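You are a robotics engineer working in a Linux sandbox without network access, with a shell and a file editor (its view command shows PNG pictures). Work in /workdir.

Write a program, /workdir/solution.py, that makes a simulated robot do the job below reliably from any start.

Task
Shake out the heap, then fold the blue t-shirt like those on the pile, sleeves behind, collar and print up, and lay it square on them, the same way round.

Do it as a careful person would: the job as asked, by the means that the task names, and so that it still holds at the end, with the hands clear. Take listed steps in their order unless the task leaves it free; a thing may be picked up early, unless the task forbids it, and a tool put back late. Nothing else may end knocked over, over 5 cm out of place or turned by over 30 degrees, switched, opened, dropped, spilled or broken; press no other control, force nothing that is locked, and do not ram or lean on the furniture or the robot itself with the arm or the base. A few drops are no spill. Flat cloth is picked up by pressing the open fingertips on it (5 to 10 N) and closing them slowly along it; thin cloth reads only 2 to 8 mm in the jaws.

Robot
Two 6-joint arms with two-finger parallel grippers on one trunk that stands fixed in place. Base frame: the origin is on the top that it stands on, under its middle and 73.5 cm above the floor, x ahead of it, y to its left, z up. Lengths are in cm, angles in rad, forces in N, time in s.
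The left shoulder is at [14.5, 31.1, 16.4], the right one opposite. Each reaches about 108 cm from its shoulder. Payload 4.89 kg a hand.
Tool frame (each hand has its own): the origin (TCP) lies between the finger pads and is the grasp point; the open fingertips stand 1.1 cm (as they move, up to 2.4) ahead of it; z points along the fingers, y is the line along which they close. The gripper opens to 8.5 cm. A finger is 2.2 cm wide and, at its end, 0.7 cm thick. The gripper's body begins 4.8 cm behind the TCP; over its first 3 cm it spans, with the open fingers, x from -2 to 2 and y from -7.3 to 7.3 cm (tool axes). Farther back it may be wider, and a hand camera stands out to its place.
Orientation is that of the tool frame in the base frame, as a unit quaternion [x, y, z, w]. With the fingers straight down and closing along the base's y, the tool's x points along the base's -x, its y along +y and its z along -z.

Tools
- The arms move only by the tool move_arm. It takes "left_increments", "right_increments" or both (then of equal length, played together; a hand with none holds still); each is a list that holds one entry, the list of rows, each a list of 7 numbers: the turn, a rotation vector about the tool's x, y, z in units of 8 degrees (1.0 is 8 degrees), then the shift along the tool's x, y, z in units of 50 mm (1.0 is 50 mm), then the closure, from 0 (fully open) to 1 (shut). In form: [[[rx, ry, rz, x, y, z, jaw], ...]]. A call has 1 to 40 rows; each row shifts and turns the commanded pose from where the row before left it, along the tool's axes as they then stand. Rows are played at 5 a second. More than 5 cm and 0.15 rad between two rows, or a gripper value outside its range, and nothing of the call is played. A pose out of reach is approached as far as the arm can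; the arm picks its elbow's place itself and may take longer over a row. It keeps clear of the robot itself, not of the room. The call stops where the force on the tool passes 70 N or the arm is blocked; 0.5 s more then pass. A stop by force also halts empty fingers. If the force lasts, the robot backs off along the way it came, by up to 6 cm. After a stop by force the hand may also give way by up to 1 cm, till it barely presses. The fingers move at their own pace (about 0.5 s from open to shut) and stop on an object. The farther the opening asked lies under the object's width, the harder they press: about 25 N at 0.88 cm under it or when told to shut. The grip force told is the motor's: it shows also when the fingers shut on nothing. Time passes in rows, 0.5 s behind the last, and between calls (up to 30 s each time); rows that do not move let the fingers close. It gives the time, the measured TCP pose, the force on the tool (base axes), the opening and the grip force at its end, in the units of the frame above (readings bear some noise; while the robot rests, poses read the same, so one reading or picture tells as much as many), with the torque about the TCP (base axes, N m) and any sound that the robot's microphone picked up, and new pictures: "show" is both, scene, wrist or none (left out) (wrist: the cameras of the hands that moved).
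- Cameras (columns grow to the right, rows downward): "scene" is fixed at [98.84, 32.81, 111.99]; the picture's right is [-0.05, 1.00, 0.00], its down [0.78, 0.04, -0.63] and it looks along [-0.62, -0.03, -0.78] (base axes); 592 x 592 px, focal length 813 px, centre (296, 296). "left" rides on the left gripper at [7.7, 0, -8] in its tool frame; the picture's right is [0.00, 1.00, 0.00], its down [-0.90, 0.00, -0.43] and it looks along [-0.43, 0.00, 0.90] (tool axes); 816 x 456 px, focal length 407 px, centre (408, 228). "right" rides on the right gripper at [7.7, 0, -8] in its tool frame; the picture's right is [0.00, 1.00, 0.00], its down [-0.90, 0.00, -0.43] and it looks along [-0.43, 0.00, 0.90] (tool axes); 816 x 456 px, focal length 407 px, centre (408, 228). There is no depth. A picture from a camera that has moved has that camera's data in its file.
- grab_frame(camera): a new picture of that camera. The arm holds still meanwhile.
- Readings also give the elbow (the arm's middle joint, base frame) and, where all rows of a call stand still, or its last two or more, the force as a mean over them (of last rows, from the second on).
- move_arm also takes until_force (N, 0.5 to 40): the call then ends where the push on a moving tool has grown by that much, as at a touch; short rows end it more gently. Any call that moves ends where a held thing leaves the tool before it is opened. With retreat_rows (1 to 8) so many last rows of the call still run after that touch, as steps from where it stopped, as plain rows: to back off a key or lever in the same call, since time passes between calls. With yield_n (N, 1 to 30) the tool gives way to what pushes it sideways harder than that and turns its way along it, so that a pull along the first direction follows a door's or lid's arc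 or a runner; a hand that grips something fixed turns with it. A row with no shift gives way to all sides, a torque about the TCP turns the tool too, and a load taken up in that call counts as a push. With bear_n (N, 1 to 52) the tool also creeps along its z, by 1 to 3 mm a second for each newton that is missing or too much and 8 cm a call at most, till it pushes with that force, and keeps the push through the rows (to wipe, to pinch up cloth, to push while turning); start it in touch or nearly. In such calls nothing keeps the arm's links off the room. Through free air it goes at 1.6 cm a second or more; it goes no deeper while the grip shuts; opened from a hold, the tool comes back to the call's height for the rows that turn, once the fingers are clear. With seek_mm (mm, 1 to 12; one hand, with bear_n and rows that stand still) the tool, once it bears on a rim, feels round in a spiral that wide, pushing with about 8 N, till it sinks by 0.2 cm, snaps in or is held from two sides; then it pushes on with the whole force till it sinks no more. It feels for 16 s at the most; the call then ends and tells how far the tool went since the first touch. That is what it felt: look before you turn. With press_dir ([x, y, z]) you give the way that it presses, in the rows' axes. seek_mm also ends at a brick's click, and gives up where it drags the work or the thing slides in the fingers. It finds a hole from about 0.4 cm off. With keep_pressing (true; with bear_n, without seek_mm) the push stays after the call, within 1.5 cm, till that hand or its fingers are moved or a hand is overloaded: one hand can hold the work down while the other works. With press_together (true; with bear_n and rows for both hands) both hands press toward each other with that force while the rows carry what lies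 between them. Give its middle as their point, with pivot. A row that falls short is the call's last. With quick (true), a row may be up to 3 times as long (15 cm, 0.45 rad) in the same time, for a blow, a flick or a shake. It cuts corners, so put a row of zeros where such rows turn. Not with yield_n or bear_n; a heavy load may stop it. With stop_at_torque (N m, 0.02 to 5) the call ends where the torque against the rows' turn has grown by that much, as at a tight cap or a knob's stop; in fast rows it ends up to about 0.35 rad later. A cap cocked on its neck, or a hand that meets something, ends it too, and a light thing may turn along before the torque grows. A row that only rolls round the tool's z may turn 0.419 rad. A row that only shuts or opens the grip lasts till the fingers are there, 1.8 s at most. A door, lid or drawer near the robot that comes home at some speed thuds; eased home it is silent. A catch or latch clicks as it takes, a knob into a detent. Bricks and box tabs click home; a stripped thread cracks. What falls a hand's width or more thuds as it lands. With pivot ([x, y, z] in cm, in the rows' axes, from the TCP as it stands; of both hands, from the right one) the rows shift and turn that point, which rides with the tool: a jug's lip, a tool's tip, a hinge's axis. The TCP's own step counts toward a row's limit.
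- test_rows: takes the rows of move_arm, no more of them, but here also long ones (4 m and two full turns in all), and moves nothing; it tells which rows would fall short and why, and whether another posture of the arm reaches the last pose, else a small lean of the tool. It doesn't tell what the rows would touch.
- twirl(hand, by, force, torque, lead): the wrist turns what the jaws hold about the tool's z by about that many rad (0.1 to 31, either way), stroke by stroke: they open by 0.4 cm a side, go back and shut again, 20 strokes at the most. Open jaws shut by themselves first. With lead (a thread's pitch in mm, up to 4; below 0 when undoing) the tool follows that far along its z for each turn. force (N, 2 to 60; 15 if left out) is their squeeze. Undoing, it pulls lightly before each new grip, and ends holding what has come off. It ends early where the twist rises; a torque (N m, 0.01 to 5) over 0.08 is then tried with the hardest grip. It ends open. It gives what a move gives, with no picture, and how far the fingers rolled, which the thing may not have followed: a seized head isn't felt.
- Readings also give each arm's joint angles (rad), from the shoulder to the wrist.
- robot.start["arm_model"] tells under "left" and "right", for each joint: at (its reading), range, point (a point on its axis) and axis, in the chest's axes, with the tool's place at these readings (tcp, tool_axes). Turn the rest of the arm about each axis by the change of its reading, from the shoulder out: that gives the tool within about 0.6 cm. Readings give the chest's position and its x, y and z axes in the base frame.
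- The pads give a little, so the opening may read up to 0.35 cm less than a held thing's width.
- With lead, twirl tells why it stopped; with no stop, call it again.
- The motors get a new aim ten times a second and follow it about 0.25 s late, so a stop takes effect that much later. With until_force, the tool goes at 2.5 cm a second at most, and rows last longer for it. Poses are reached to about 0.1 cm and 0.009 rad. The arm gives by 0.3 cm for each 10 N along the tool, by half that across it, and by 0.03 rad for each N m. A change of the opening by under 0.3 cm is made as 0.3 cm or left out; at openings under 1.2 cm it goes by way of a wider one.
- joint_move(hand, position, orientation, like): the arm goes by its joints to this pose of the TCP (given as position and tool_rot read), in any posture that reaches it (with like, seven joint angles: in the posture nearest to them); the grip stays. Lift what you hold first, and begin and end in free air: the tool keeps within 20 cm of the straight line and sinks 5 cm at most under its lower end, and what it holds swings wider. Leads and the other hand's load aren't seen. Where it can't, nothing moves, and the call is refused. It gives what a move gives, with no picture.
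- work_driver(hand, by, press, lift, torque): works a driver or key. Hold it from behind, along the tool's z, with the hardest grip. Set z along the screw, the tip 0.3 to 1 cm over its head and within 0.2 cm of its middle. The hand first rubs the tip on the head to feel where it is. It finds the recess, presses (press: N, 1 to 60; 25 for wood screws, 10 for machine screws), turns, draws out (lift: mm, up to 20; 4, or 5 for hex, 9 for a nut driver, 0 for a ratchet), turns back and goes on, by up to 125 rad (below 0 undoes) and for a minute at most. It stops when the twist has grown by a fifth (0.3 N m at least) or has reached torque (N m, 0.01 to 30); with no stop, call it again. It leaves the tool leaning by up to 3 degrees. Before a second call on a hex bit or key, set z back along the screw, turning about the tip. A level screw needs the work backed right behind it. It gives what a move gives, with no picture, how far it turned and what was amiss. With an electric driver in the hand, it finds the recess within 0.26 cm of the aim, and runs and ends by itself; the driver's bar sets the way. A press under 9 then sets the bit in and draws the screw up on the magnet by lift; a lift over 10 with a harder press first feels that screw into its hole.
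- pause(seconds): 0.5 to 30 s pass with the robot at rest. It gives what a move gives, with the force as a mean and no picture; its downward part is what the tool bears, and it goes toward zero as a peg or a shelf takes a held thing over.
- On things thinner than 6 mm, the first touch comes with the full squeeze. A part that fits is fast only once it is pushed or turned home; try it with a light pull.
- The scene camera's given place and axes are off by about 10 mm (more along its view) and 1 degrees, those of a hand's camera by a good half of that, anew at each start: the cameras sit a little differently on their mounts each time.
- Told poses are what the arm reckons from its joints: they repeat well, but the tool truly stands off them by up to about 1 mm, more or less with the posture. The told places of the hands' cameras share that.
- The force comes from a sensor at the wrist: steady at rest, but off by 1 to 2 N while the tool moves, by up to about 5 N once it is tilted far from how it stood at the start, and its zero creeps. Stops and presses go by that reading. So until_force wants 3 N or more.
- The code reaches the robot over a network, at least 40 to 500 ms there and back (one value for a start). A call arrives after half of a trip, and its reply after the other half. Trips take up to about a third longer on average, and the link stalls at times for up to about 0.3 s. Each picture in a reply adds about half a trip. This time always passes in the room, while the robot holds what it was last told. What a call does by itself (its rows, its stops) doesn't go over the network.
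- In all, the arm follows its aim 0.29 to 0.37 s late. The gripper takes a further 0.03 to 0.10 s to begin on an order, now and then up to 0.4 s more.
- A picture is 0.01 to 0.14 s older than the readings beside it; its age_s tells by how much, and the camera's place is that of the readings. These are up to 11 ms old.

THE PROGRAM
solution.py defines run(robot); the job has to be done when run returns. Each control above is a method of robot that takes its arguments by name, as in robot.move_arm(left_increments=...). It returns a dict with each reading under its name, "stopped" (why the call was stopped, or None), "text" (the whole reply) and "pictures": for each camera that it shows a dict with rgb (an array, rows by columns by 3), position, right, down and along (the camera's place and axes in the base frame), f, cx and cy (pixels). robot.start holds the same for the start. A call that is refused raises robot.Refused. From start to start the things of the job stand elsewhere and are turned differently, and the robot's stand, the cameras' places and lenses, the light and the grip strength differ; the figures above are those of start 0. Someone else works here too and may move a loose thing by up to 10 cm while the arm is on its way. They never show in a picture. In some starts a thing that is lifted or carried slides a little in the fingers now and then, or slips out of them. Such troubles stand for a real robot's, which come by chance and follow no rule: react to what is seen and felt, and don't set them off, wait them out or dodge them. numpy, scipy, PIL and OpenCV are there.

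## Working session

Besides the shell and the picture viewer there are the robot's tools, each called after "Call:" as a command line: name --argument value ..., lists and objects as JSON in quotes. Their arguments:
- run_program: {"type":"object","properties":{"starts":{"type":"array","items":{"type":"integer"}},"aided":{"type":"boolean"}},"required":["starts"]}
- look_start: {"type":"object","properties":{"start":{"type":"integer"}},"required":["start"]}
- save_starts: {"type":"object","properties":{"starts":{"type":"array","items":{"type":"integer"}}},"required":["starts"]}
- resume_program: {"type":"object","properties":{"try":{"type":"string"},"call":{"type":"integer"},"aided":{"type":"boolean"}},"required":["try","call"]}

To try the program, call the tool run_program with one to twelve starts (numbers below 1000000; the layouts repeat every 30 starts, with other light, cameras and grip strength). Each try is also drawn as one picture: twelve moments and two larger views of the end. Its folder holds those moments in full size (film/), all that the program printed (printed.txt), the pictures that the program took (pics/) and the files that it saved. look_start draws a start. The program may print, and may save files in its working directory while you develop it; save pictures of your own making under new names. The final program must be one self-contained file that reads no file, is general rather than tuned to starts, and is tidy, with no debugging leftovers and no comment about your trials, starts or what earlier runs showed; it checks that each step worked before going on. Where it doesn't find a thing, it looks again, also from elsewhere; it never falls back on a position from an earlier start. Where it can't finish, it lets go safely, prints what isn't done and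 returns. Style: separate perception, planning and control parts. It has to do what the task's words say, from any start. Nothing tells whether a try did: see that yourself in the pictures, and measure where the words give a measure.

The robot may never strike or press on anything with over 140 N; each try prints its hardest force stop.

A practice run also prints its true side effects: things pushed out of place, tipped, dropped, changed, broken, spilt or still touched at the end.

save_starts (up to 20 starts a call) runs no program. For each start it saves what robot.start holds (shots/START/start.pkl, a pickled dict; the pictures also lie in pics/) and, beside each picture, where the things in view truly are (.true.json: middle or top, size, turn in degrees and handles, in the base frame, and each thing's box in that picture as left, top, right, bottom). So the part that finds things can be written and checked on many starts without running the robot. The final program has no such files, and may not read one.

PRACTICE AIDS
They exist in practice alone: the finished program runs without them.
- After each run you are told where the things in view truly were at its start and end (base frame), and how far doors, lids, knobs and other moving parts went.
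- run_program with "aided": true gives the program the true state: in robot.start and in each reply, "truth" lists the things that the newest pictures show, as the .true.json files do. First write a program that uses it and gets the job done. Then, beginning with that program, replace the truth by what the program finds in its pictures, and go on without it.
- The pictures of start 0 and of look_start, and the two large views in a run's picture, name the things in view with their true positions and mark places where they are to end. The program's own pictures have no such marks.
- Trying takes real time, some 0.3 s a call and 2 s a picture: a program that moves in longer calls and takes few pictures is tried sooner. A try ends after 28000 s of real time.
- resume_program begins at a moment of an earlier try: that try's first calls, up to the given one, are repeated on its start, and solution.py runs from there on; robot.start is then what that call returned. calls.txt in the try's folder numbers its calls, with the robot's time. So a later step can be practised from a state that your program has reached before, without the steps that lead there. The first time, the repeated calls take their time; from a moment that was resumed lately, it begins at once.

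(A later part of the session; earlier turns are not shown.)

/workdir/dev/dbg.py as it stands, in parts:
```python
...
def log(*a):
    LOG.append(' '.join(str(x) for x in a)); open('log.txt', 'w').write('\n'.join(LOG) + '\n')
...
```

View /workdir/start0/pics/000_scene.png

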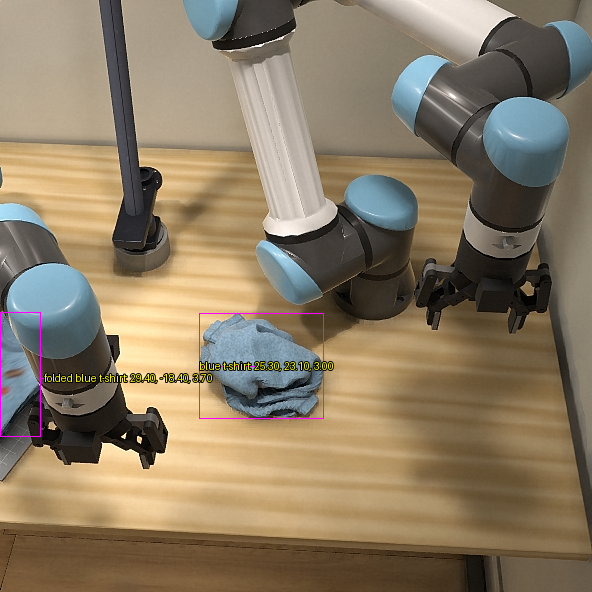

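```bash
cd /workdir/dev; cat e1.py e2.py cam.py om.py seq.py fake.py mont.py; ls ../runs | tr '\n' ' '; cat ../shots/2/pics/000_scene.true.json | head -c 2500
```

```text
def frame(r):
    t = truth(r); c = np.array(t['own_corners'])[:, :2]; neck = np.array(t['neck'][:2])
    u = unit(c[1]-c[0]); m = (c[0]+c[1])/2; v = across(u); up = (neck-m)@v > 0
    return c, neck, m, u, (v if up else -v), up
def look(H, y=30):
    H.travel({'left': camera_pose('left', np.array([42., y, 56]), [38, y, 0], 0.0), 'right': Pose(np.array([40., -35, 35]), 0.0, np.zeros(2), 3.5)})
    r = H.robot.grab_frame(camera='left'); return r
def two(H, pl, pr, slack=45*DEG, opening=3.5, z=0.0):
    a = heading(pl-pr); log('PINCH', pl.round(1), pr.round(1))
    H.pinch({'left': Grip(at(pl, z), a, slack, opening, wrap(np.pi/2-a)), 'right': Grip(at(pr, z), a, slack, opening, wrap(np.pi/2-a))})
    return Sheet(H)
def spread(H, S, yc, depth, longest, x0=19, x1=52, extra=0):
    top = depth+extra+7
    S.lift(S.goals(np.array([36., yc]), top))
    S.stretch(longest); log('SPAN', S.span)
    S.carry(S.goals(np.array([36., yc]), top)); shake(H, HANDS)
    S.carry(S.goals(np.array([x0, yc]), depth+extra+1, depth=depth), S.goals(np.array([x0, yc]), depth, depth=depth), S.goals(np.array([(x0+x1)/2, yc]), depth/2+0.5, depth=depth/2), S.goals(np.array([x1, yc]), 1.0))
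    H.let_go()
def run(robot):
    k = layout(robot); robot = Spy(robot); H = Hands(robot, Planner(Room(52.5, 73, -28)))
    V = dict(zip([1,2,5,6,7,8,9,10,11,13,15,16], range(12))).get(k, 0)
    for h in HANDS: H.untwist(h)
    r = look(H); pile = [t for t in r['truth'] if t['name'].startswith('folded')][0]
    y0 = max(pile['centre'][1]+19, 2); log('y0', y0, pile)
    c, neck, m, u, v, up = frame(r)
    a, b = sorted(c[2:], key=lambda p: -p[1]); cen = np.array(truth(r)['centre'][:2])
    S = two(H, a+unit(cen-a)*0.5, b+unit(cen-b)*0.5, slack=90*DEG)
    spread(H, S, y0+23, 33, 52, x0=17)
    r = look(H); c, neck, m, u, v, up = frame(r)
    i = int(np.argmin(c[:2, 1])); h_ = c[i]+unit(neck-c[i])*2; s_ = min(c[2:], key=lambda p: p[1]); s_ = s_+unit(neck-s_)*1
    flip = up == (V % 2 == 0)   # even: end face down
    log('up', up, 'flip', flip)
    S = two(H, *((h_, s_) if flip else (s_, h_)), slack=60*DEG)
    spread(H, S, y0+(27 if flip else 17), 35, 38, extra=10, x0=17, x1=54)
    r = look(H); c, neck, m, u, v, up = frame(r)
    out = u*np.sign(u[0]); side = out if up else -out
    h_ = m+side*(np.linalg.norm(c[1]-c[0])/2-1.5)+v*1.5; s_ = neck+side*11.5-v*3.5
    S = two(H, *sorted([h_, s_], key=lambda p: -p[1]), slack=60*DEG)
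    spread(H, S, y0+22, 31, 44, extra=8, x0=19, x1=50)
    r = look(H); c, neck, m, u, v, up = frame(r); log('up', up)
    out = u*np.sign(u[0]); bite = [2.5, 3.5, 4.5][V % 3]
    h_ = m+out*9.45+v*2; s_ = neck+out*9.45-v*2.5
    S = two(H, *sorted([h_, s_], key=lambda p: -p[1]), slack=15*DEG, opening=bite)
    yc = y0+22; wish = np.array([-40*DEG if V >= 6 else 0, 0])
    S.lift(S.goals(np.array([42., yc]), 39)); shake(H, HANDS, 1)
    S.carry(S.goals(np.array([46., yc]), 36), S.goals(np.array([30.5, yc]), 19.5, depth=19), rest=2)
    S.carry(S.goals(np.array([49.5, yc]), 1.0, wish=wish))
    H.let_go()
    r = look(H); c, neck, m, u, v, up = frame(r)
    print(k, V, truth(r))

def close_look(H, c):
    H.travel({'right': Pose(np.array([35., -55, 35]), 0.0, np.zeros(2), 3.5), 'left': camera_pose('left', at(c+[2,0], 42), at(c, 0), 0.0)})
    H.robot.grab_frame(camera='left')
    H.travel({'left': camera_pose('left', at(c+[22,18], 26), at(c, 3), 0.6)})
    return H.robot.grab_frame(camera='left')
def run(robot):
    robot = Spy(robot); H = Hands(robot, Planner(Room(52.5, 73, -28)))
    pc = np.array([28.5, -9.3]); out = direction((81-90)*DEG); top = 4.8
    hem = np.array([41.0, 55.0]); a = unit(np.array([41.1, 12.6])-hem); u = across(a)
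    if VARIANT == 1:
        m = hem+a*21
        S = two(H, m-u*np.sign(u[0])*8, m+u*np.sign(u[0])*8, slack=0, opening=3.0)
        ang = heading(across(out))
        S.lift(S.goals(m+a*4, 26, S.angle), S.goals(pc-out*12.5, top+25, ang), rest=3)
        S.carry(S.goals(pc-out*12.5, top+23.5, ang), S.goals(pc+out*11, top+1.5, ang, wish=-out*35*DEG))
    else:
        m = hem+a*40
        S = two(H, m+u*np.sign(u[0])*8.3, m-u*np.sign(u[0])*8.3, slack=0, opening=3.0)
        ang = heading(across(out))
        S.lift(S.goals(m-a*15, 25, S.angle), S.goals(m-a*25, top+44, S.angle), S.goals(pc-out*9, top+44, ang), rest=6)
        robot.grab_frame(camera='scene')
        S.carry(S.goals(pc-out*9, top+41, ang), S.goals(pc+out*11, top+20.5, ang), rest=2)
        robot.grab_frame(camera='scene')
        S.carry(S.goals(pc-out*9, top+1.5, ang))
    H.let_go()
    r = close_look(H, pc); print(truth(r))
VARIANT = 2
import json, numpy as np, cv2
def load(path):
    p = json.load(open(path[:-4]+'.json'))
    for k in ('position','right','down','along'): p[k] = np.array(p[k], float)
    p['rgb'] = cv2.imread(path)[:, :, ::-1].copy()
    return p
def ray(p, u, v):
    return p['along'] + (u-p['cx'])/p['f']*p['right'] + (v-p['cy'])/p['f']*p['down']
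def hit(p, u, v, axis=2, val=0.0):
    d = ray(p,u,v); return p['position'] + d*(val-p['position'][axis])/d[axis]
def ortho(p, z=0.5, x=(-5,65), y=(-20,70), s=8):
    X, Y = np.meshgrid(np.arange(x[0],x[1],1/s), np.arange(y[0],y[1],1/s), indexing='ij')
    D = np.stack([X,Y,np.full_like(X,z)],-1)-p['position']
    w = D@p['along']
    u = (D@p['right'])/w*p['f']+p['cx']; v=(D@p['down'])/w*p['f']+p['cy']
    return cv2.remap(p['rgb'], u.astype(np.float32), v.astype(np.float32), cv2.INTER_CUBIC)
def grid(im, x=(-5,65), y=(-20,70), s=8):
    im = im.copy()
    for a in range(-100,100,10):
        if x[0]<=a<x[1]:
            for b in range(-100,100,10):
                if y[0]<=b<y[1]: cv2.drawMarker(im,(int((b-y[0])*s),int((a-x[0])*s)),(255,0,0),cv2.MARKER_CROSS,5)
            cv2.putText(im,str(a),(0,int((a-x[0])*s)+4),0,0.4,(255,255,0),1)
        if y[0]<=a<y[1]: cv2.putText(im,str(a),(int((a-y[0])*s)-6,10),0,0.4,(255,255,0),1)
    return im
#!/usr/bin/env python3
"""om.py out cols scale x0 x1 y0 y1 files : top views"""
import sys,os; sys.path.insert(0,os.path.dirname(__file__))
from cam import *
out,cols,s=sys.argv[1],int(sys.argv[2]),float(sys.argv[3]); x=tuple(map(int,sys.argv[4:6])); y=tuple(map(int,sys.argv[6:8]))
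ims=[]
for f in sys.argv[8:]:
    m=grid(ortho(load(f),0.5,x,y,s),x,y,s); t=f.split('/')[-3]+' '+os.path.basename(f)[:-4]
    cv2.putText(m,t,(20,m.shape[0]-5),0,0.42,(0,0,0),3);cv2.putText(m,t,(20,m.shape[0]-5),0,0.42,(255,255,255),1); ims.append(m)
while len(ims)%cols: ims.append(ims[0]*0)
cv2.imwrite(out,np.vstack([np.hstack(ims[i:i+cols]) for i in range(0,len(ims),cols)])[:,:,::-1])
#!/usr/bin/env python3
"""seq.py out run scale first n starts... : top views of the left camera's pictures, a row per start"""
import sys,os,glob; sys.path.insert(0,os.path.dirname(__file__))
from cam import *
out,run,s,first,n=sys.argv[1],sys.argv[2],float(sys.argv[3]),int(sys.argv[4]),int(sys.argv[5]); x=(6,60); y=(-6,66)
rows=[]
for k in sys.argv[6:]:
    fs=sorted(glob.glob(f'/workdir/runs/{run}_start{k}/pics/*_left.png'))[first:first+n]; ims=[]
    for f in fs:
        m=grid(ortho(load(f),0.5,x,y,s),x,y,s); t=k+' '+os.path.basename(f)[:3]
        cv2.putText(m,t,(20,24),0,0.5,(0,0,0),3);cv2.putText(m,t,(20,24),0,0.5,(255,255,255),1); ims.append(m)
    while len(ims)<n: ims.append(np.zeros((int(round((x[1]-x[0])*s)),int(round((y[1]-y[0])*s)),3),np.uint8))
    rows.append(np.hstack(ims))
cv2.imwrite(out,np.vstack(rows)[:,:,::-1])
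"""Kinematic stand-in for the robot: catches planning errors without the simulator."""
import pickle, numpy as np, copy
from scipy.spatial.transform import Rotation
class Fake:
    class Refused(Exception): pass
    def __init__(s, k, truths=None, pics=None):
        s.start = pickle.load(open(f'/workdir/shots/{k}/start.pkl', 'rb')); s.r = dict(s.start); s.truths = truths; s.pics = pics; s.t = 0
    def reply(s):
        r = dict(s.r); r['stopped'] = None; r['time_s'] = round(s.t, 1); return r
    def move_arm(s, **kw):
        for h in ('left', 'right'):
            if h+'_increments' not in kw: continue
            rows = kw[h+'_increments'][0]; assert 1 <= len(rows) <= 40
            p = np.array(s.r[h+'_position'], float); R = Rotation.from_quat(s.r[h+'_tool_rot'])
            if 'until_force' in kw: rows = rows[:max(1, len(rows)*2//3)]
            for w in rows:
                lim = 3 if kw.get('quick') else 1
                assert np.linalg.norm(w[3:6]) <= lim and np.linalg.norm(w[:3])*np.radians(8) <= 0.15*lim, w
                p = p+R.apply(np.array(w[3:6])*5); R = R*Rotation.from_rotvec(np.array(w[:3])*np.radians(8))
            s.r[h+'_position'] = list(p); s.r[h+'_tool_rot'] = list(R.as_quat()); s.r[h+'_width'] = max(0.24, 8.5*(1-rows[-1][6]))
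        s.t += 0.2*len(rows)+0.8
        return s.reply()
    def joint_move(s, hand, position, orientation, like):
        s.r[hand+'_position'] = position; s.r[hand+'_tool_rot'] = orientation; return s.reply()
    def pause(s, seconds): s.t += seconds; return s.reply()
    def grab_frame(s, camera):
        r = dict(stopped=None)
        if s.truths: r['truth'] = s.truths.pop(0)
        if s.pics: r['pictures'] = {camera: s.pics.pop(0)}
        return r
#!/usr/bin/env python3
"""mont.py out cols width files..."""
import sys, cv2, numpy as np, os
out, cols, w = sys.argv[1], int(sys.argv[2]), int(sys.argv[3])
ims=[]
for f in sys.argv[4:]:
    m=cv2.imread(f); h=int(m.shape[0]*w/m.shape[1]); m=cv2.resize(m,(w,h),interpolation=cv2.INTER_AREA)
    cv2.putText(m,os.path.basename(f)[:-4],(3,13),0,0.42,(0,0,0),3);cv2.putText(m,os.path.basename(f)[:-4],(3,13),0,0.42,(255,255,255),1); ims.append(m)
rows=[]
for i in range(0,len(ims),cols):
    r=ims[i:i+cols]; H=max(m.shape[0] for m in r); R=np.zeros((H,cols*w,3),np.uint8)
    for k,m in enumerate(r): R[:m.shape[0],k*w:(k+1)*w]=m
    rows.append(R)
cv2.imwrite(out,np.vstack(rows))
002_start1 004_start0 005_start0 006_start0 006_start2 006_start20 006_start27 007_start2 007_start6 008_start2 009_start1 009_start10 009_start11 009_start13 009_start15 009_start16 009_start2 009_start5 009_start6 009_start7 009_start8 009_start9 010_start1 010_start10 010_start11 010_start13 010_start15 010_start16 010_start2 010_start5 010_start6 010_start7 010_start8 010_start9 011_start2 012_start2 013_start2 {"time_s": 0.0, "things": [{"name": "blue t-shirt", "centre": [22.7, 24.9, 3.0], "corners": [[34.1, 28.9, 0.8], [24.5, 34.4, 0.3], [13.9, 23.5, 0.9], [22.6, 14.1, 1.1]], "top_z": 9.8, "own_corners": [[23.5, 17.8, 0.2], [22.9, 23.3, 0.1], [32.9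, 28.5, 0.1], [15.2, 18.9, 0.1]], "lies_open": 0.2, "neck": [25.4, 33.5, 0.4], "box": [249, 350, 367, 469]}, {"name": "folded blue t-shirt", "centre": [28.5, -9.3, 3.7], "size": [18.9, 22.9, 2.1], "yaw": 81.0, "tilt": 0, "foot_top_z": [2.7, 4.8], "box": [30, 332, 182, 459]}, {"name": "folded blue t-shirt", "centre": [27.5, -9.0, 1.6], "size": [18.9, 22.9, 2.1], "yaw": 78.0, "tilt": 0, "foot_top_z": [0.4, 2.8], "box": [64, 336, 183, 461]}, {"name": "small grey board", "centre": [27.9, -9.6, 0.3], "size": [25.0, 29.0, 0.6], "yaw": 80.0, "tilt": 0, "foot_top_z": [0.0, 0.6], "box": [0, 322, 215, 497]}]}
```

```bash
cd /workdir; python3 dev/seq.py /tmp/a.png 010 4.2 1 5 2 7 8 10; ls runs/010_start2/pics runs/010_start2/film; cat runs/010_start2/log.txt | cut -c1-220 | head -70
```

```text
runs/010_start2/film:
00_0s.png
01_6s.png
02_23s.png
03_31s.png
04_49s.png
05_55s.png
06_71s.png
07_78s.png
08_91s.png
09_97s.png
10_113s.png
11_119s.png

runs/010_start2/pics:
000_left.json
000_left.png
000_right.json
000_right.png
000_scene.json
000_scene.png
002_left.json
002_left.png
017_left.json
017_left.png
032_left.json
032_left.png
047_left.json
047_left.png
060_left.json
060_left.png
#1 move_arm 5 ['quick'] t=1.8 wall=4 | [44.7, 30.0, 45.2] F[0.0, -0.5, 0.6] w8.5 g0.1 | [40.0, -35.1, 37.3] F[0.7, -0.4, 0.1] w3.46 g0.1
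      own [[23.5, 17.8, 0.2], [22.9, 23.3, 0.1], [32.9, 28.5, 0.1], [15.2, 18.9, 0.1]] neck [25.4, 33.5, 0.4] open 0.2 top 9.8
#2 grab_frame 0 ['camera'] t=None wall=5
      own [[23.5, 17.8, 0.2], [22.9, 23.3, 0.1], [32.9, 28.5, 0.1], [15.2, 18.9, 0.1]] neck [25.4, 33.5, 0.4] open 0.2 top 9.8
y0 9.7 {'name': 'folded blue t-shirt', 'centre': [28.5, -9.3, 3.7], 'size': [18.9, 22.9, 2.1], 'yaw': 81.0, 'tilt': 0, 'foot_top_z': [2.7, 4.8]}
PINCH [32.4 28.3] [15.6 19.2]
#3 move_arm 11 ['quick'] t=4.8 wall=12 | [33.3, 27.5, 6.0] F[0.7, 0.1, 0.7] w3.46 g0.0 | [15.5, 19.2, 6.2] F[0.5, -0.8, 0.2] w3.46 g0.1
      own [[23.5, 17.8, 0.2], [22.9, 23.3, 0.1], [32.9, 28.5, 0.1], [15.2, 18.9, 0.1]] neck [25.4, 33.5, 0.4] open 0.2 top 9.8
#4 move_arm 2 [] t=5.9 wall=25 | [33.5, 27.7, 2.8] F[-1.2, 0.5, 14.3] w3.53 g1.2 | [15.7, 19.2, 2.9] F[-0.8, -0.2, 3.9] w3.46 g0.2
      own [[23.6, 17.8, 0.2], [22.9, 23.3, 0.1], [32.9, 28.5, 0.1], [15.2, 19.0, 0.1]] neck [25.4, 33.5, 0.4] open 0.2 top 9.2
#5 move_arm 8 ['bear_n'] t=13.2 wall=182 | [33.6, 27.6, 2.9] F[1.4, -1.5, 8.5] w0.21 g30.1 | [15.8, 19.3, 2.9] F[1.4, -1.9, 7.1] w0.63 g3.9
      own [[23.6, 17.8, 0.2], [23.4, 23.5, 0.2], [33.1, 28.0, 0.1], [15.0, 19.2, 0.1]] neck [25.5, 33.6, 0.4] open 0.2 top 8.8
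#6 move_arm 11 [] t=16.0 wall=243 | [36.0, 42.0, 42.2] F[0.2, -0.2, -0.2] w0.21 g29.5 | [36.1, 23.1, 41.9] F[0.5, -0.6, -0.8] w0.35 g29.6
      own [[38.8, 26.8, 13.1], [37.0, 35.3, 18.3], [37.0, 43.3, 39.7], [36.0, 22.2, 38.6]] neck [31.9, 34.2, 22.3] open 0.16 top 40.7
#7 move_arm 4 ['until_force'] t=22.9 wall=340 | [36.1, 56.6, 41.9] F[-0.1, -2.7, -0.4] w0.21 g29.7 | [36.0, 8.5, 42.0] F[0.1, 1.7, -0.5] w0.35 g29.8 STOP stopped in row 4 (right hand): the force on the tool changed by as
      own [[36.4, 16.0, 11.8], [38.6, 44.9, 11.1], [37.2, 57.1, 39.1], [35.9, 7.9, 38.8]] neck [34.4, 32.0, 32.3] open 0.14 top 40.8
SPAN 47.1502260718829
#8 move_arm 1 [] t=23.8 wall=348 | [36.0, 56.2, 42.3] F[-0.1, -1.8, -0.4] w0.21 g30.2 | [36.0, 9.2, 42.2] F[0.2, 0.5, -0.3] w0.35 g30.0
      own [[36.2, 16.0, 11.5], [38.2, 45.3, 10.7], [37.1, 56.7, 39.5], [35.9, 8.5, 39.0]] neck [34.5, 32.2, 31.7] open 0.14 top 41.1
#9 move_arm 5 ['quick'] t=25.6 wall=373 | [36.1, 56.2, 42.3] F[0.0, -2.0, -0.2] w0.21 g29.9 | [36.0, 9.2, 42.3] F[0.0, 1.1, -0.6] w0.35 g29.7
      own [[37.9, 16.2, 11.7], [39.0, 45.3, 11.1], [37.2, 56.7, 39.5], [35.9, 8.4, 39.1]] neck [33.8, 32.1, 32.1] open 0.19 top 41.2
#10 move_arm 25 [] t=31.4 wall=446 | [52.0, 56.1, 3.4] F[-0.2, -1.5, 0.9] w0.17 g29.2 | [52.0, 9.2, 3.2] F[-0.8, 0.2, 1.0] w0.35 g29.3
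      own [[24.5, 16.1, 0.5], [24.0, 46.2, 0.5], [52.2, 56.1, 0.2], [51.4, 8.7, 0.2]] neck [44.3, 32.2, 2.7] open 0.67 top 4.8
#11 move_arm 4 [] t=33.1 wall=464 | [52.0, 56.2, 9.4] F[0.0, -0.3, -0.2] w2.48 g0.0 | [51.9, 9.2, 9.1] F[0.4, -0.6, -0.3] w2.48 g0.1
      own [[24.4, 16.1, 0.5], [24.3, 46.2, 0.5], [51.8, 54.3, 0.6], [50.2, 8.8, 0.7]] neck [42.6, 31.7, 1.0] open 0.69 top 3.2
#12 move_arm 8 ['quick'] t=36.1 wall=470 | [44.8, 30.2, 45.4] F[0.2, -0.7, 0.2] w8.5 g0.0 | [40.3, -35.0, 37.4] F[0.6, 0.0, -0.6] w3.57 g0.0
      own [[24.4, 16.1, 0.5], [24.3, 46.2, 0.5], [51.8, 54.3, 0.6], [50.2, 8.8, 0.7]] neck [42.6, 31.7, 1.0] open 0.69 top 3.2
#13 grab_frame 0 ['camera'] t=None wall=471
      own [[24.4, 16.1, 0.5], [24.3, 46.2, 0.5], [51.8, 54.3, 0.6], [50.2, 8.8, 0.7]] neck [42.6, 31.7, 1.0] open 0.69 top 3.2
up False flip True
PINCH [25.9 17.4] [49.9  9.7]
#14 move_arm 12 ['quick'] t=39.4 wall=475 | [25.8, 17.5, 6.2] F[-0.1, -0.2, 0.0] w3.53 g0.1 | [50.2, 9.8, 6.4] F[0.2, -0.1, 0.3] w3.57 g0.0
      own [[24.4, 16.1, 0.5], [24.3, 46.2, 0.5], [51.8, 54.3, 0.6], [50.2, 8.8, 0.7]] neck [42.6, 31.7, 1.0] open 0.69 top 3.2
#15 move_arm 2 [] t=41.3 wall=492 | [25.9, 17.4, 2.8] F[0.1, -0.5, 0.6] w3.53 g0.0 | [49.8, 9.7, 2.8] F[0.7, -0.5, 1.1] w3.57 g0.1
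      own [[24.4, 16.1, 0.3], [24.3, 46.2, 0.5], [51.8, 54.3, 0.6], [50.2, 9.0, 0.4]] neck [42.6, 31.6, 1.1] open 0.69 top 3.4
#16 move_arm 8 ['bear_n'] t=48.6 wall=611 | [26.0, 17.4, 2.6] F[0.2, -0.5, 4.8] w0.45 g30.2 | [49.9, 9.8, 2.8] F[1.0, 0.2, 6.5] w0.63 g5.4
      own [[24.9, 17.6, 0.2], [24.1, 45.0, 0.5], [51.7, 53.2, 0.6], [50.2, 9.7, 0.9]] neck [42.3, 30.5, 1.0] open 0.67 top 3.4
#17 move_arm 15 [] t=52.2 wall=666 | [36.1, 49.5, 54.0] F[-0.1, -0.3, -0.1] w0.38 g29.5 | [35.8, 23.6, 53.6] F[1.6, -1.5, -2.1] w0.35 g29.4
      own [[35.9, 50.7, 51.6], [34.9, 57.1, 25.1], [40.3, 31.9, 8.6], [35.6, 23.9, 51.8]] neck [35.7, 22.5, 31.0] open 0.13 top 53.1
#18 move_arm 2 ['until_force'] t=54.7 wall=698 | [36.0, 53.1, 53.9] F[0.1, -2.4, -0.4] w0.38 g29.9 | [35.9, 20.2, 53.7] F[1.6, 0.9, -0.8] w0.35 g29.6 STOP stopped in row 2 (right hand): the force on the tool changed by a
      own [[35.8, 54.3, 51.5], [35.8, 57.0, 24.0], [36.8, 30.9, 10.4], [35.7, 20.3, 51.8]] neck [40.3, 18.9, 31.7] open 0.12 top 53.1
SPAN 31.33602813109971
#19 move_arm 2 [] t=55.9 wall=717 | [36.0, 52.4, 54.3] F[-0.2, -0.9, -0.4] w0.38 g30.2 | [35.6, 20.7, 54.4] F[0.8, -0.1, -0.8] w0.35 g30.3
      own [[35.9, 53.6, 51.9], [36.5, 55.9, 24.3], [37.9, 30.3, 10.5], [35.8, 20.7, 52.5]] neck [39.8, 18.3, 32.4] open 0.11 top 53.8
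#20 move_arm 5 ['quick'] t=57.1 wall=733 | [39.0, 52.3, 61.3] F[-0.3, -2.1, -0.6] w0.38 g29.4 | [37.0, 20.6, 57.6] F[0.8, -0.3, -0.1] w0.35 g29.6
      own [[38.9, 53.6, 58.8], [39.8, 57.1, 31.5], [39.9, 34.4, 15.4], [37.3, 20.6, 55.7]] neck [42.1, 20.2, 35.7] open 0.13 top 60.3
#21 move_arm 27 [] t=63.3 wall=815 | [53.9, 52.3, 3.4] F[-0.3, -1.6, 0.5] w0.35 g29.8 | [54.2, 20.9, 3.4] F[0.3, 1.2, 0.9] w0.35 g29.9
      own [[53.8, 53.6, 0.9], [29.9, 58.0, 0.2], [16.3, 29.4, 1.0], [54.1, 20.7, 1.6]] neck [37.0, 16.3, 0.2] open 0.82 top 3.1
#22 move_arm 4 [] t=65.0 wall=831 | [53.9, 52.3, 9.5] F[0.2, -0.1, -0.1] w2.48 g0.0 | [54.1, 20.9, 9.4] F[0.4, -0.4, -0.4] w2.48 g0.1
      own [[54.0, 52.3, -5.5], [30.0, 58.0, 0.2], [16.3, 29.5, 1.0], [54.8, 22.3, -6.4]] neck [37.0, 16.3, 0.2] open 0.83 top 3.1
#23 move_arm 10 ['quick'] t=67.8 wall=845 | [44.7, 30.1, 45.3] F[-0.1, 0.0, 0.6] w8.5 g0.1 | [39.7, -34.9, 37.2] F[0.4, -0.2, -0.3] w3.46 g0.0
      own [[54.8, 52.3, -5.4], [30.0, 58.0, 0.2], [16.3, 29.5, 1.0], [55.1, 22.5, -6.4]] neck [37.0, 16.3, 0.2] open 0.84 top 3.1
#24 grab_frame 0 ['camera'] t=None wall=846
      own [[54.8, 52.3, -5.4], [30.0, 58.0, 0.2], [16.3, 29.5, 1.0], [55.1, 22.5, -6.4]] neck [37.0, 16.3, 0.2] open 0.84 top 3.1
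PINCH [53.  51.2] [49.  17.1]
#25 move_arm 10 ['quick'] t=70.9 wall=849 | [52.8, 51.0, 6.1] F[-0.1, -0.4, 0.2] w3.46 g0.0 | [49.2, 17.1, 6.4] F[0.4, -0.4, 0.5] w3.46 g0.1
      own [[54.8, 52.3, -5.4], [30.0, 58.0, 0.2], [16.3, 29.5, 1.0], [55.1, 22.5, -6.4]] neck [37.0, 16.3, 0.2] open 0.84 top 3.1
#26 move_arm 2 [] t=72.0 wall=853 | [53.0, 51.1, 2.8] F[0.2, 0.0, 0.4] w3.46 g0.0 | [49.0, 17.1, 2.8] F[0.2, -0.6, 0.3] w3.43 g0.0
      own [[54.9, 52.4, -5.4], [30.0, 58.0, 0.2], [16.3, 29.5, 1.0], [55.2, 22.5, -6.4]] neck [37.0, 16.3, 0.2] open 0.84 top 3.1
#27 move_arm 8 ['bear_n'] t=75.0 wall=878 | [53.1, 51.2, 2.6] F[-1.4, -0.9, 8.1] w0.32 g29.6 | [49.0, 17.2, 2.5] F[-1.2, 0.2, 6.7] w0.21 g29.6
      own [[54.1, 52.7, -5.5], [31.8, 58.2, 0.2], [16.1, 28.3, 0.9], [54.4, 22.2, -7.3]] neck [38.4, 16.1, 0.2] open 0.82 top 2.5
#28 move_arm 12 [] t=78.3 wall=931 | [36.0, 48.9, 48.0] F[0.0, -0.4, -0.1] w0.32 g30.1 | [36.0, 14.8, 48.0] F[0.5, -0.4, -0.8] w0.21 g29.8
      own [[37.3, 52.1, 41.2], [34.6, 53.7, 21.9], [34.4, 21.8, 10.8], [39.5, 17.3, 33.8]] neck [35.4, 12.6, 35.1] open 0.18 top 46.6
#29 move_arm 2 ['until_force'] t=80.7 wall=968 | [36.0, 52.5, 48.0] F[0.0, -2.9, -0.3] w0.28 g29.8 | [35.9, 11.2, 48.0] F[0.4, 2.1, -0.5] w0.21 g29.9 STOP stopped in row 2 (left hand): the force on the tool changed by as
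      own [[36.9, 53.1, 40.3], [35.2, 54.2, 21.5], [35.2, 23.2, 12.2], [38.7, 19.7, 35.2]] neck [36.2, 12.3, 35.3] open 0.13 top 46.7
SPAN 40.24000484966024
#30 move_arm 1 [] t=81.6 wall=980 | [36.1, 51.9, 48.4] F[0.0, -1.4, -0.4] w0.28 g29.5 | [36.0, 11.5, 48.3] F[0.1, 0.4, -0.5] w0.21 g29.9
      own [[37.1, 52.8, 40.6], [35.5, 54.3, 21.7], [35.1, 23.0, 12.0], [38.0, 19.1, 34.9]] neck [36.2, 12.0, 35.3] open 0.12 top 47.0
#31 move_arm 5 ['quick'] t=85.7 wall=1024 | [36.0, 51.8, 48.3] F[0.1, -1.6, -0.6] w0.28 g30.2 | [36.0, 11.5, 48.3] F[0.0, 0.9, -0.4] w0.21 g30.2
      own [[37.2, 52.8, 40.4], [37.1, 54.2, 21.6], [34.7, 22.9, 12.0], [41.4, 18.9, 35.7]] neck [36.7, 12.0, 35.2] open 0.14 top 47.0Traceback (most recent call last):
  File "/workdir/dev/seq.py", line 14, in <module>
    cv2.imwrite(out,np.vstack(rows)[:,:,::-1])
                    ~~~~~~~~~^^^^^^
    return _nx.concatenate(arrs, 0, dtype=dtype, casting=casting)
           ~~~~~~~~~~~~~~~^^^^^^^^^^^^^^^^^^^^^^^^^^^^^^^^^^^^^^^
ValueError: all the input array dimensions except for the concatenation axis must match exactly, but along dimension 1, the array at index 0 has size 1515 and the array at index 1 has size 1513
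```

View /tmp/a.png

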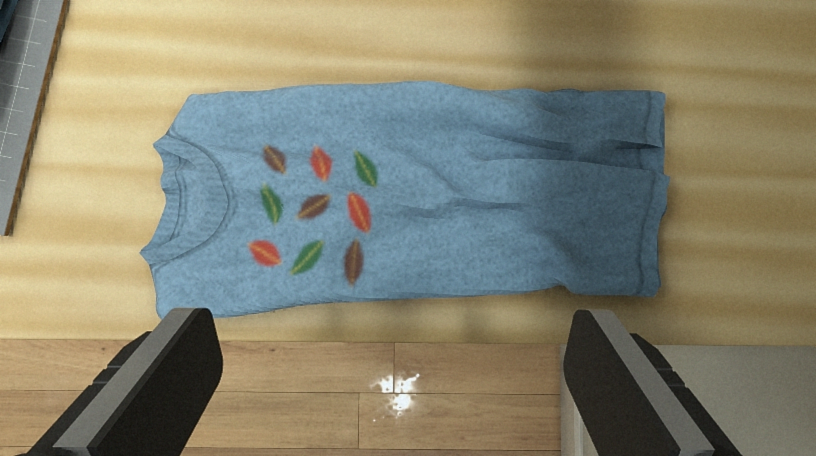

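```bash
cd /workdir; python3 dev/seq.py /tmp/a.png 010 4 1 5 2 7 8 10
```

```text
(no output)
```

View /tmp/a.png

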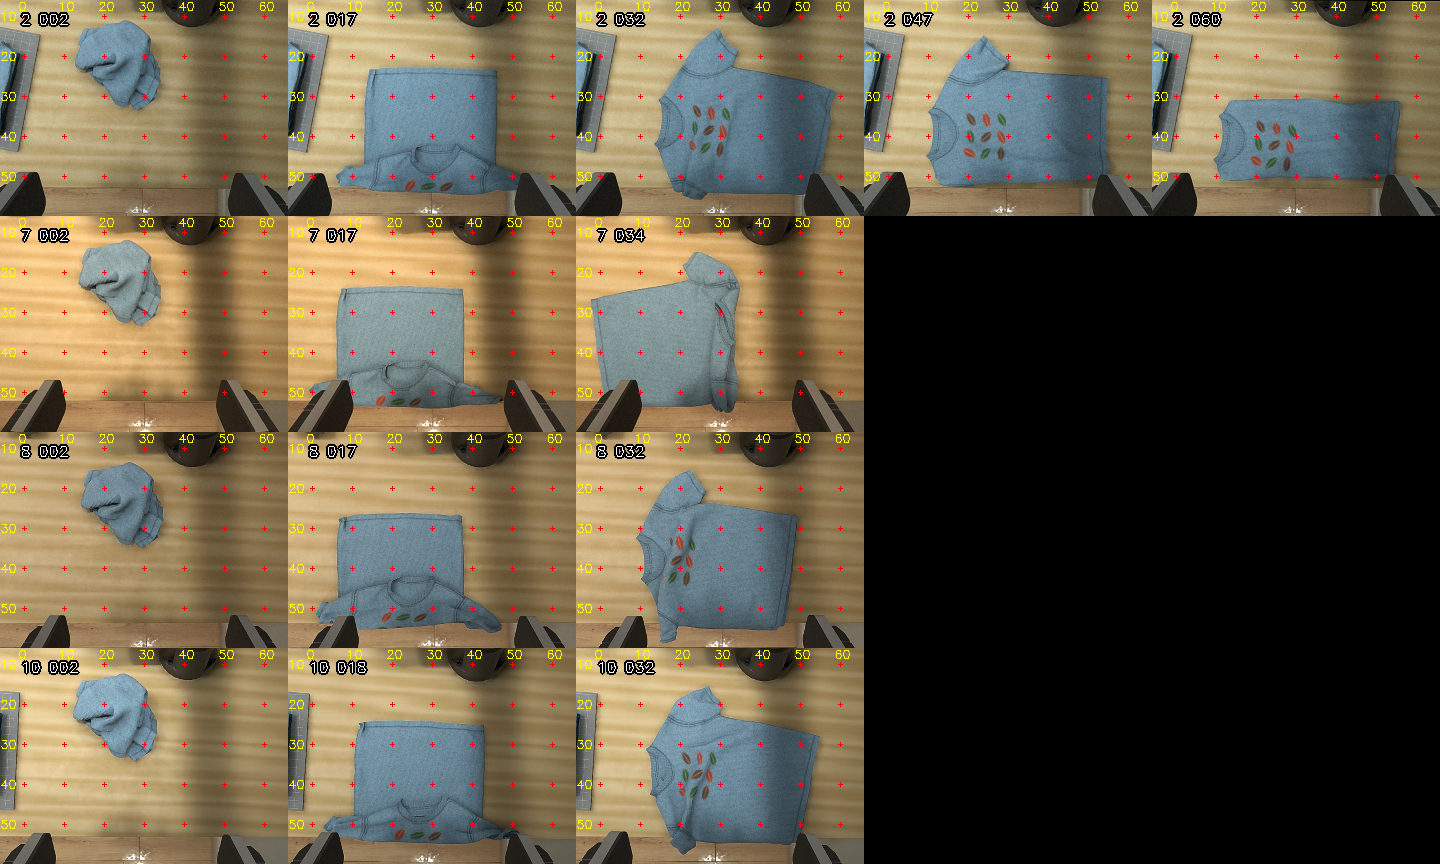

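```bash
cd /workdir; ls runs/006_start20/pics runs/006_start2/pics | grep png | tr '\n' ' '; python3 dev/mont.py /tmp/a.png 3 540 $(ls runs/006_start2/pics/*.png | grep -v 000_ | head -6) $(ls runs/006_start20/pics/*.png | grep -v 000_ | head -6)
```

```text
000_left.png 000_right.png 000_scene.png 006_left.png 008_left.png 008_right.png 008_scene.png 000_left.png 000_right.png 000_scene.png 007_left.png 008_left.png 008_right.png 008_scene.png 
```

View /tmp/a.png

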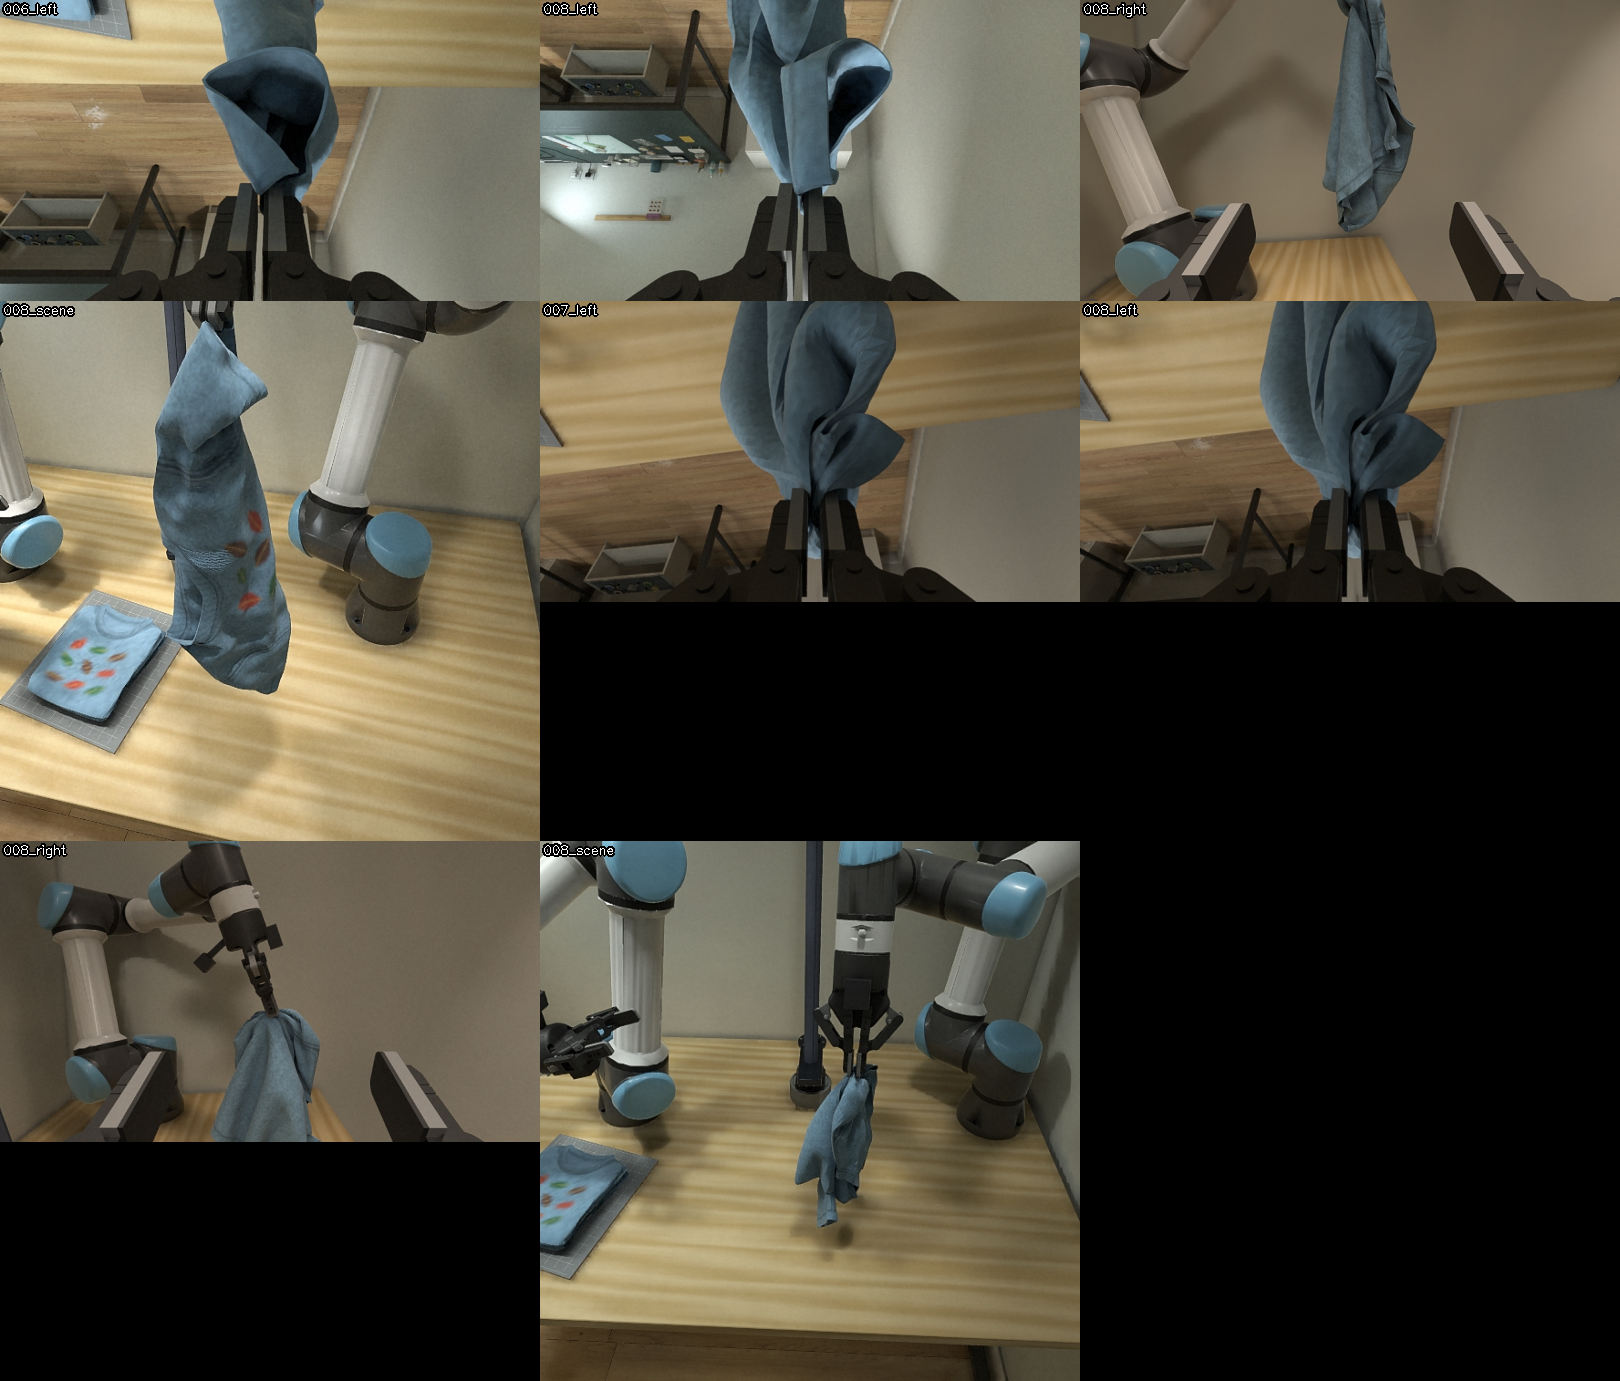

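```bash
cd /workdir; for k in 1 2 5 6 7 8 9 10 11 13 15 16; do echo "== $k"; grep -A4 "bear_n" runs/010_start$k/log.txt | grep '^#' | sed -E 's/^(#[0-9]+) move_arm ([0-9]+) (\[[^]]*\]) t=([0-9.]+).*\| \[[^]]*, ([0-9.]+)\] F\[[^]]*, (-?[0-9.]+)\] (w[0-9.-]+ g[0-9.]+) \| \[[^]]*, ([0-9.]+)\] F\[[^]]*, (-?[0-9.]+)\] (w[0-9.-]+ g[0-9.]+).*/\1 \7 \10/' | awk '{printf "%s %s %s | ", $1,$2,$3}' ; echo; done 2>/dev/null | head -0
python3 - <<'E'
import re,glob
for f in sorted(glob.glob('/workdir/runs/01[03]_start*/log.txt')):
    L=[l for l in open(f) if l.startswith('#') and 'move_arm' in l]
    for i,l in enumerate(L):
        if 'bear_n' in l:
            rows=[re.findall(r'w(-?[\d.]+) g([\d.]+)',x) for x in L[i:i+4]]
            for h in (0,1):
                seq=[r[h] for r in rows if len(r)==2]
                if any(float(g)<20 for w,g in seq[1:3]): print(f[14:25],l.split()[0],'LR'[h],seq)
E
grep -h -A1 "^#" runs/013_start2/log.txt | grep -v own | cut -c1-230 | head -12; grep "^time_s\|^stop\|grip" runs/013_start2/log.txt | head -5 | cut -c1-400
```

```text
010_start10 #5 L [('0.3', '14.8'), ('0.3', '14.7'), ('0.3', '14.7'), ('0.3', '14.4')]
010_start10 #16 L [('0.37', '19.8'), ('0.33', '19.5'), ('0.33', '19.4'), ('0.33', '19.2')]
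010_start10 #27 L [('0.0', '18.6'), ('0.0', '18.4')]
010_start10 #27 R [('0.0', '10.5'), ('0.0', '10.5')]
010_start11 #5 L [('0.22', '15.7'), ('0.22', '14.9'), ('0.22', '15.3'), ('0.22', '15.1')]
010_start13 #39 L [('0.33', '13.5'), ('0.33', '12.1'), ('0.33', '12.1'), ('0.33', '12.2')]
010_start13 #39 R [('0.26', '5.6'), ('0.23', '5.0'), ('0.23', '5.0'), ('0.23', '4.7')]
010_start15 #16 L [('0.71', '8.0'), ('0.57', '3.2'), ('0.4', '29.6'), ('0.4', '29.5')]
010_start6/ #5 R [('0.6', '5.0'), ('0.52', '3.1'), ('0.36', '28.6'), ('0.36', '28.7')]
010_start7/ #27 L [('0.58', '4.0'), ('0.51', '3.1'), ('0.0', '24.7'), ('0.0', '23.9')]
010_start8/ #16 L [('0.33', '17.2'), ('0.33', '16.9'), ('0.33', '17.4'), ('0.33', '17.4')]
010_start8/ #27 L [('0.24', '7.6'), ('0.21', '6.7')]
010_start9/ #27 R [('0.32', '17.9'), ('0.32', '18.3'), ('0.32', '17.8'), ('0.32', '18.4')]
010_start9/ #38 L [('0.0', '19.7'), ('0.0', '19.4')]
013_start2/ #3 L [('0.73', '8.7'), ('0.59', '5.0'), ('0.59', '4.8'), ('2.52', '0.1')]
013_start2/ #9 L [('3.01', '0.4'), ('0.35', '9.2'), ('0.35', '8.7'), ('0.35', '8.1')]
013_start2/ #9 R [('3.01', '0.7'), ('0.38', '10.7'), ('0.38', '9.9'), ('0.35', '9.9')]
013_start2/ #16 L [('0.24', '6.4'), ('0.21', '5.4'), ('0.21', '5.6'), ('2.52', '0.1')]
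013_start2/ #22 L [('1.99', '0.0'), ('0.24', '8.6'), ('0.24', '7.6'), ('0.24', '7.8')]
013_start2/ #22 R [('1.96', '0.4'), ('0.24', '6.0'), ('0.21', '5.5'), ('0.21', '4.7')]
#1 move_arm 11 ['quick'] t=122.0 wall=10 | [40.4, 49.8, 5.3] F[-0.1, -0.3, 0.4] w3.04 g0.0 | [40.9, 21.8, 4.7] F[0.0, -0.5, 0.2] w3.04 g0.0
#2 move_arm 2 [] t=123.1 wall=17 | [41.1, 50.0, 2.8] F[0.1, -0.5, 5.8] w3.08 g0.2 | [41.0, 22.0, 2.9] F[-0.5, -1.7, 3.5] w3.04 g0.8
#3 move_arm 3 ['bear_n'] t=129.6 wall=90 | [41.1, 50.0, 2.9] F[1.4, -0.1, 6.9] w0.73 g8.7 | [41.0, 22.1, 2.9] F[-1.7, -0.3, 7.4] w0.63 g3.3
--
#4 move_arm 2 [] t=131.2 wall=104 | [41.0, 50.0, 7.7] F[0.1, 0.0, -0.5] w0.59 g5.0 | [41.0, 21.9, 7.5] F[0.3, -0.6, -0.3] w0.28 g29.6
#5 move_arm 1 [] t=132.0 wall=113 | [41.0, 50.1, 3.4] F[-0.7, 0.1, 4.2] w0.59 g4.8 | [41.0, 22.0, 3.2] F[-0.1, -0.5, 5.2] w0.28 g29.8
#6 move_arm 4 [] t=134.7 wall=132 | [41.0, 50.1, 9.2] F[0.1, -0.2, -0.5] w2.52 g0.1 | [41.0, 22.0, 9.0] F[0.3, -0.4, -0.3] w2.48 g0.0
#7 move_arm 4 ['quick'] t=136.1 wall=134 | [35.0, 47.4, 5.3] F[-0.4, -0.4, 0.6] w3.01 g0.1 | [35.0, 19.0, 5.4] F[0.1, -0.2, 0.4] w2.97 g0.0
#8 move_arm 2 [] t=137.2 wall=139 | [35.0, 47.4, 2.7] F[-0.9, -1.1, 5.4] w3.01 g0.7 | [35.0, 19.0, 2.7] F[-0.2, -0.5, 3.6] w3.01 g0.5
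#9 move_arm 2 ['bear_n'] t=138.3 wall=147 | [35.0, 47.4, 2.7] F[-1.6, -1.8, 8.0] w3.01 g0.4 | [35.0, 19.0, 2.7] F[-0.7, -1.1, 6.6] w3.01 g0.7
--
#10 move_arm 3 [] t=144.7 wall=210 | [35.0, 47.4, 2.7] F[0.2, 1.2, 10.4] w0.35 g9.2 | [35.0, 19.0, 2.8] F[-0.6, 0.8, 7.2] w0.38 g10.7
time_s: 129.6
time_s: 138.3
time_s: 144.7
time_s: 157.0
time_s: 164.2
```

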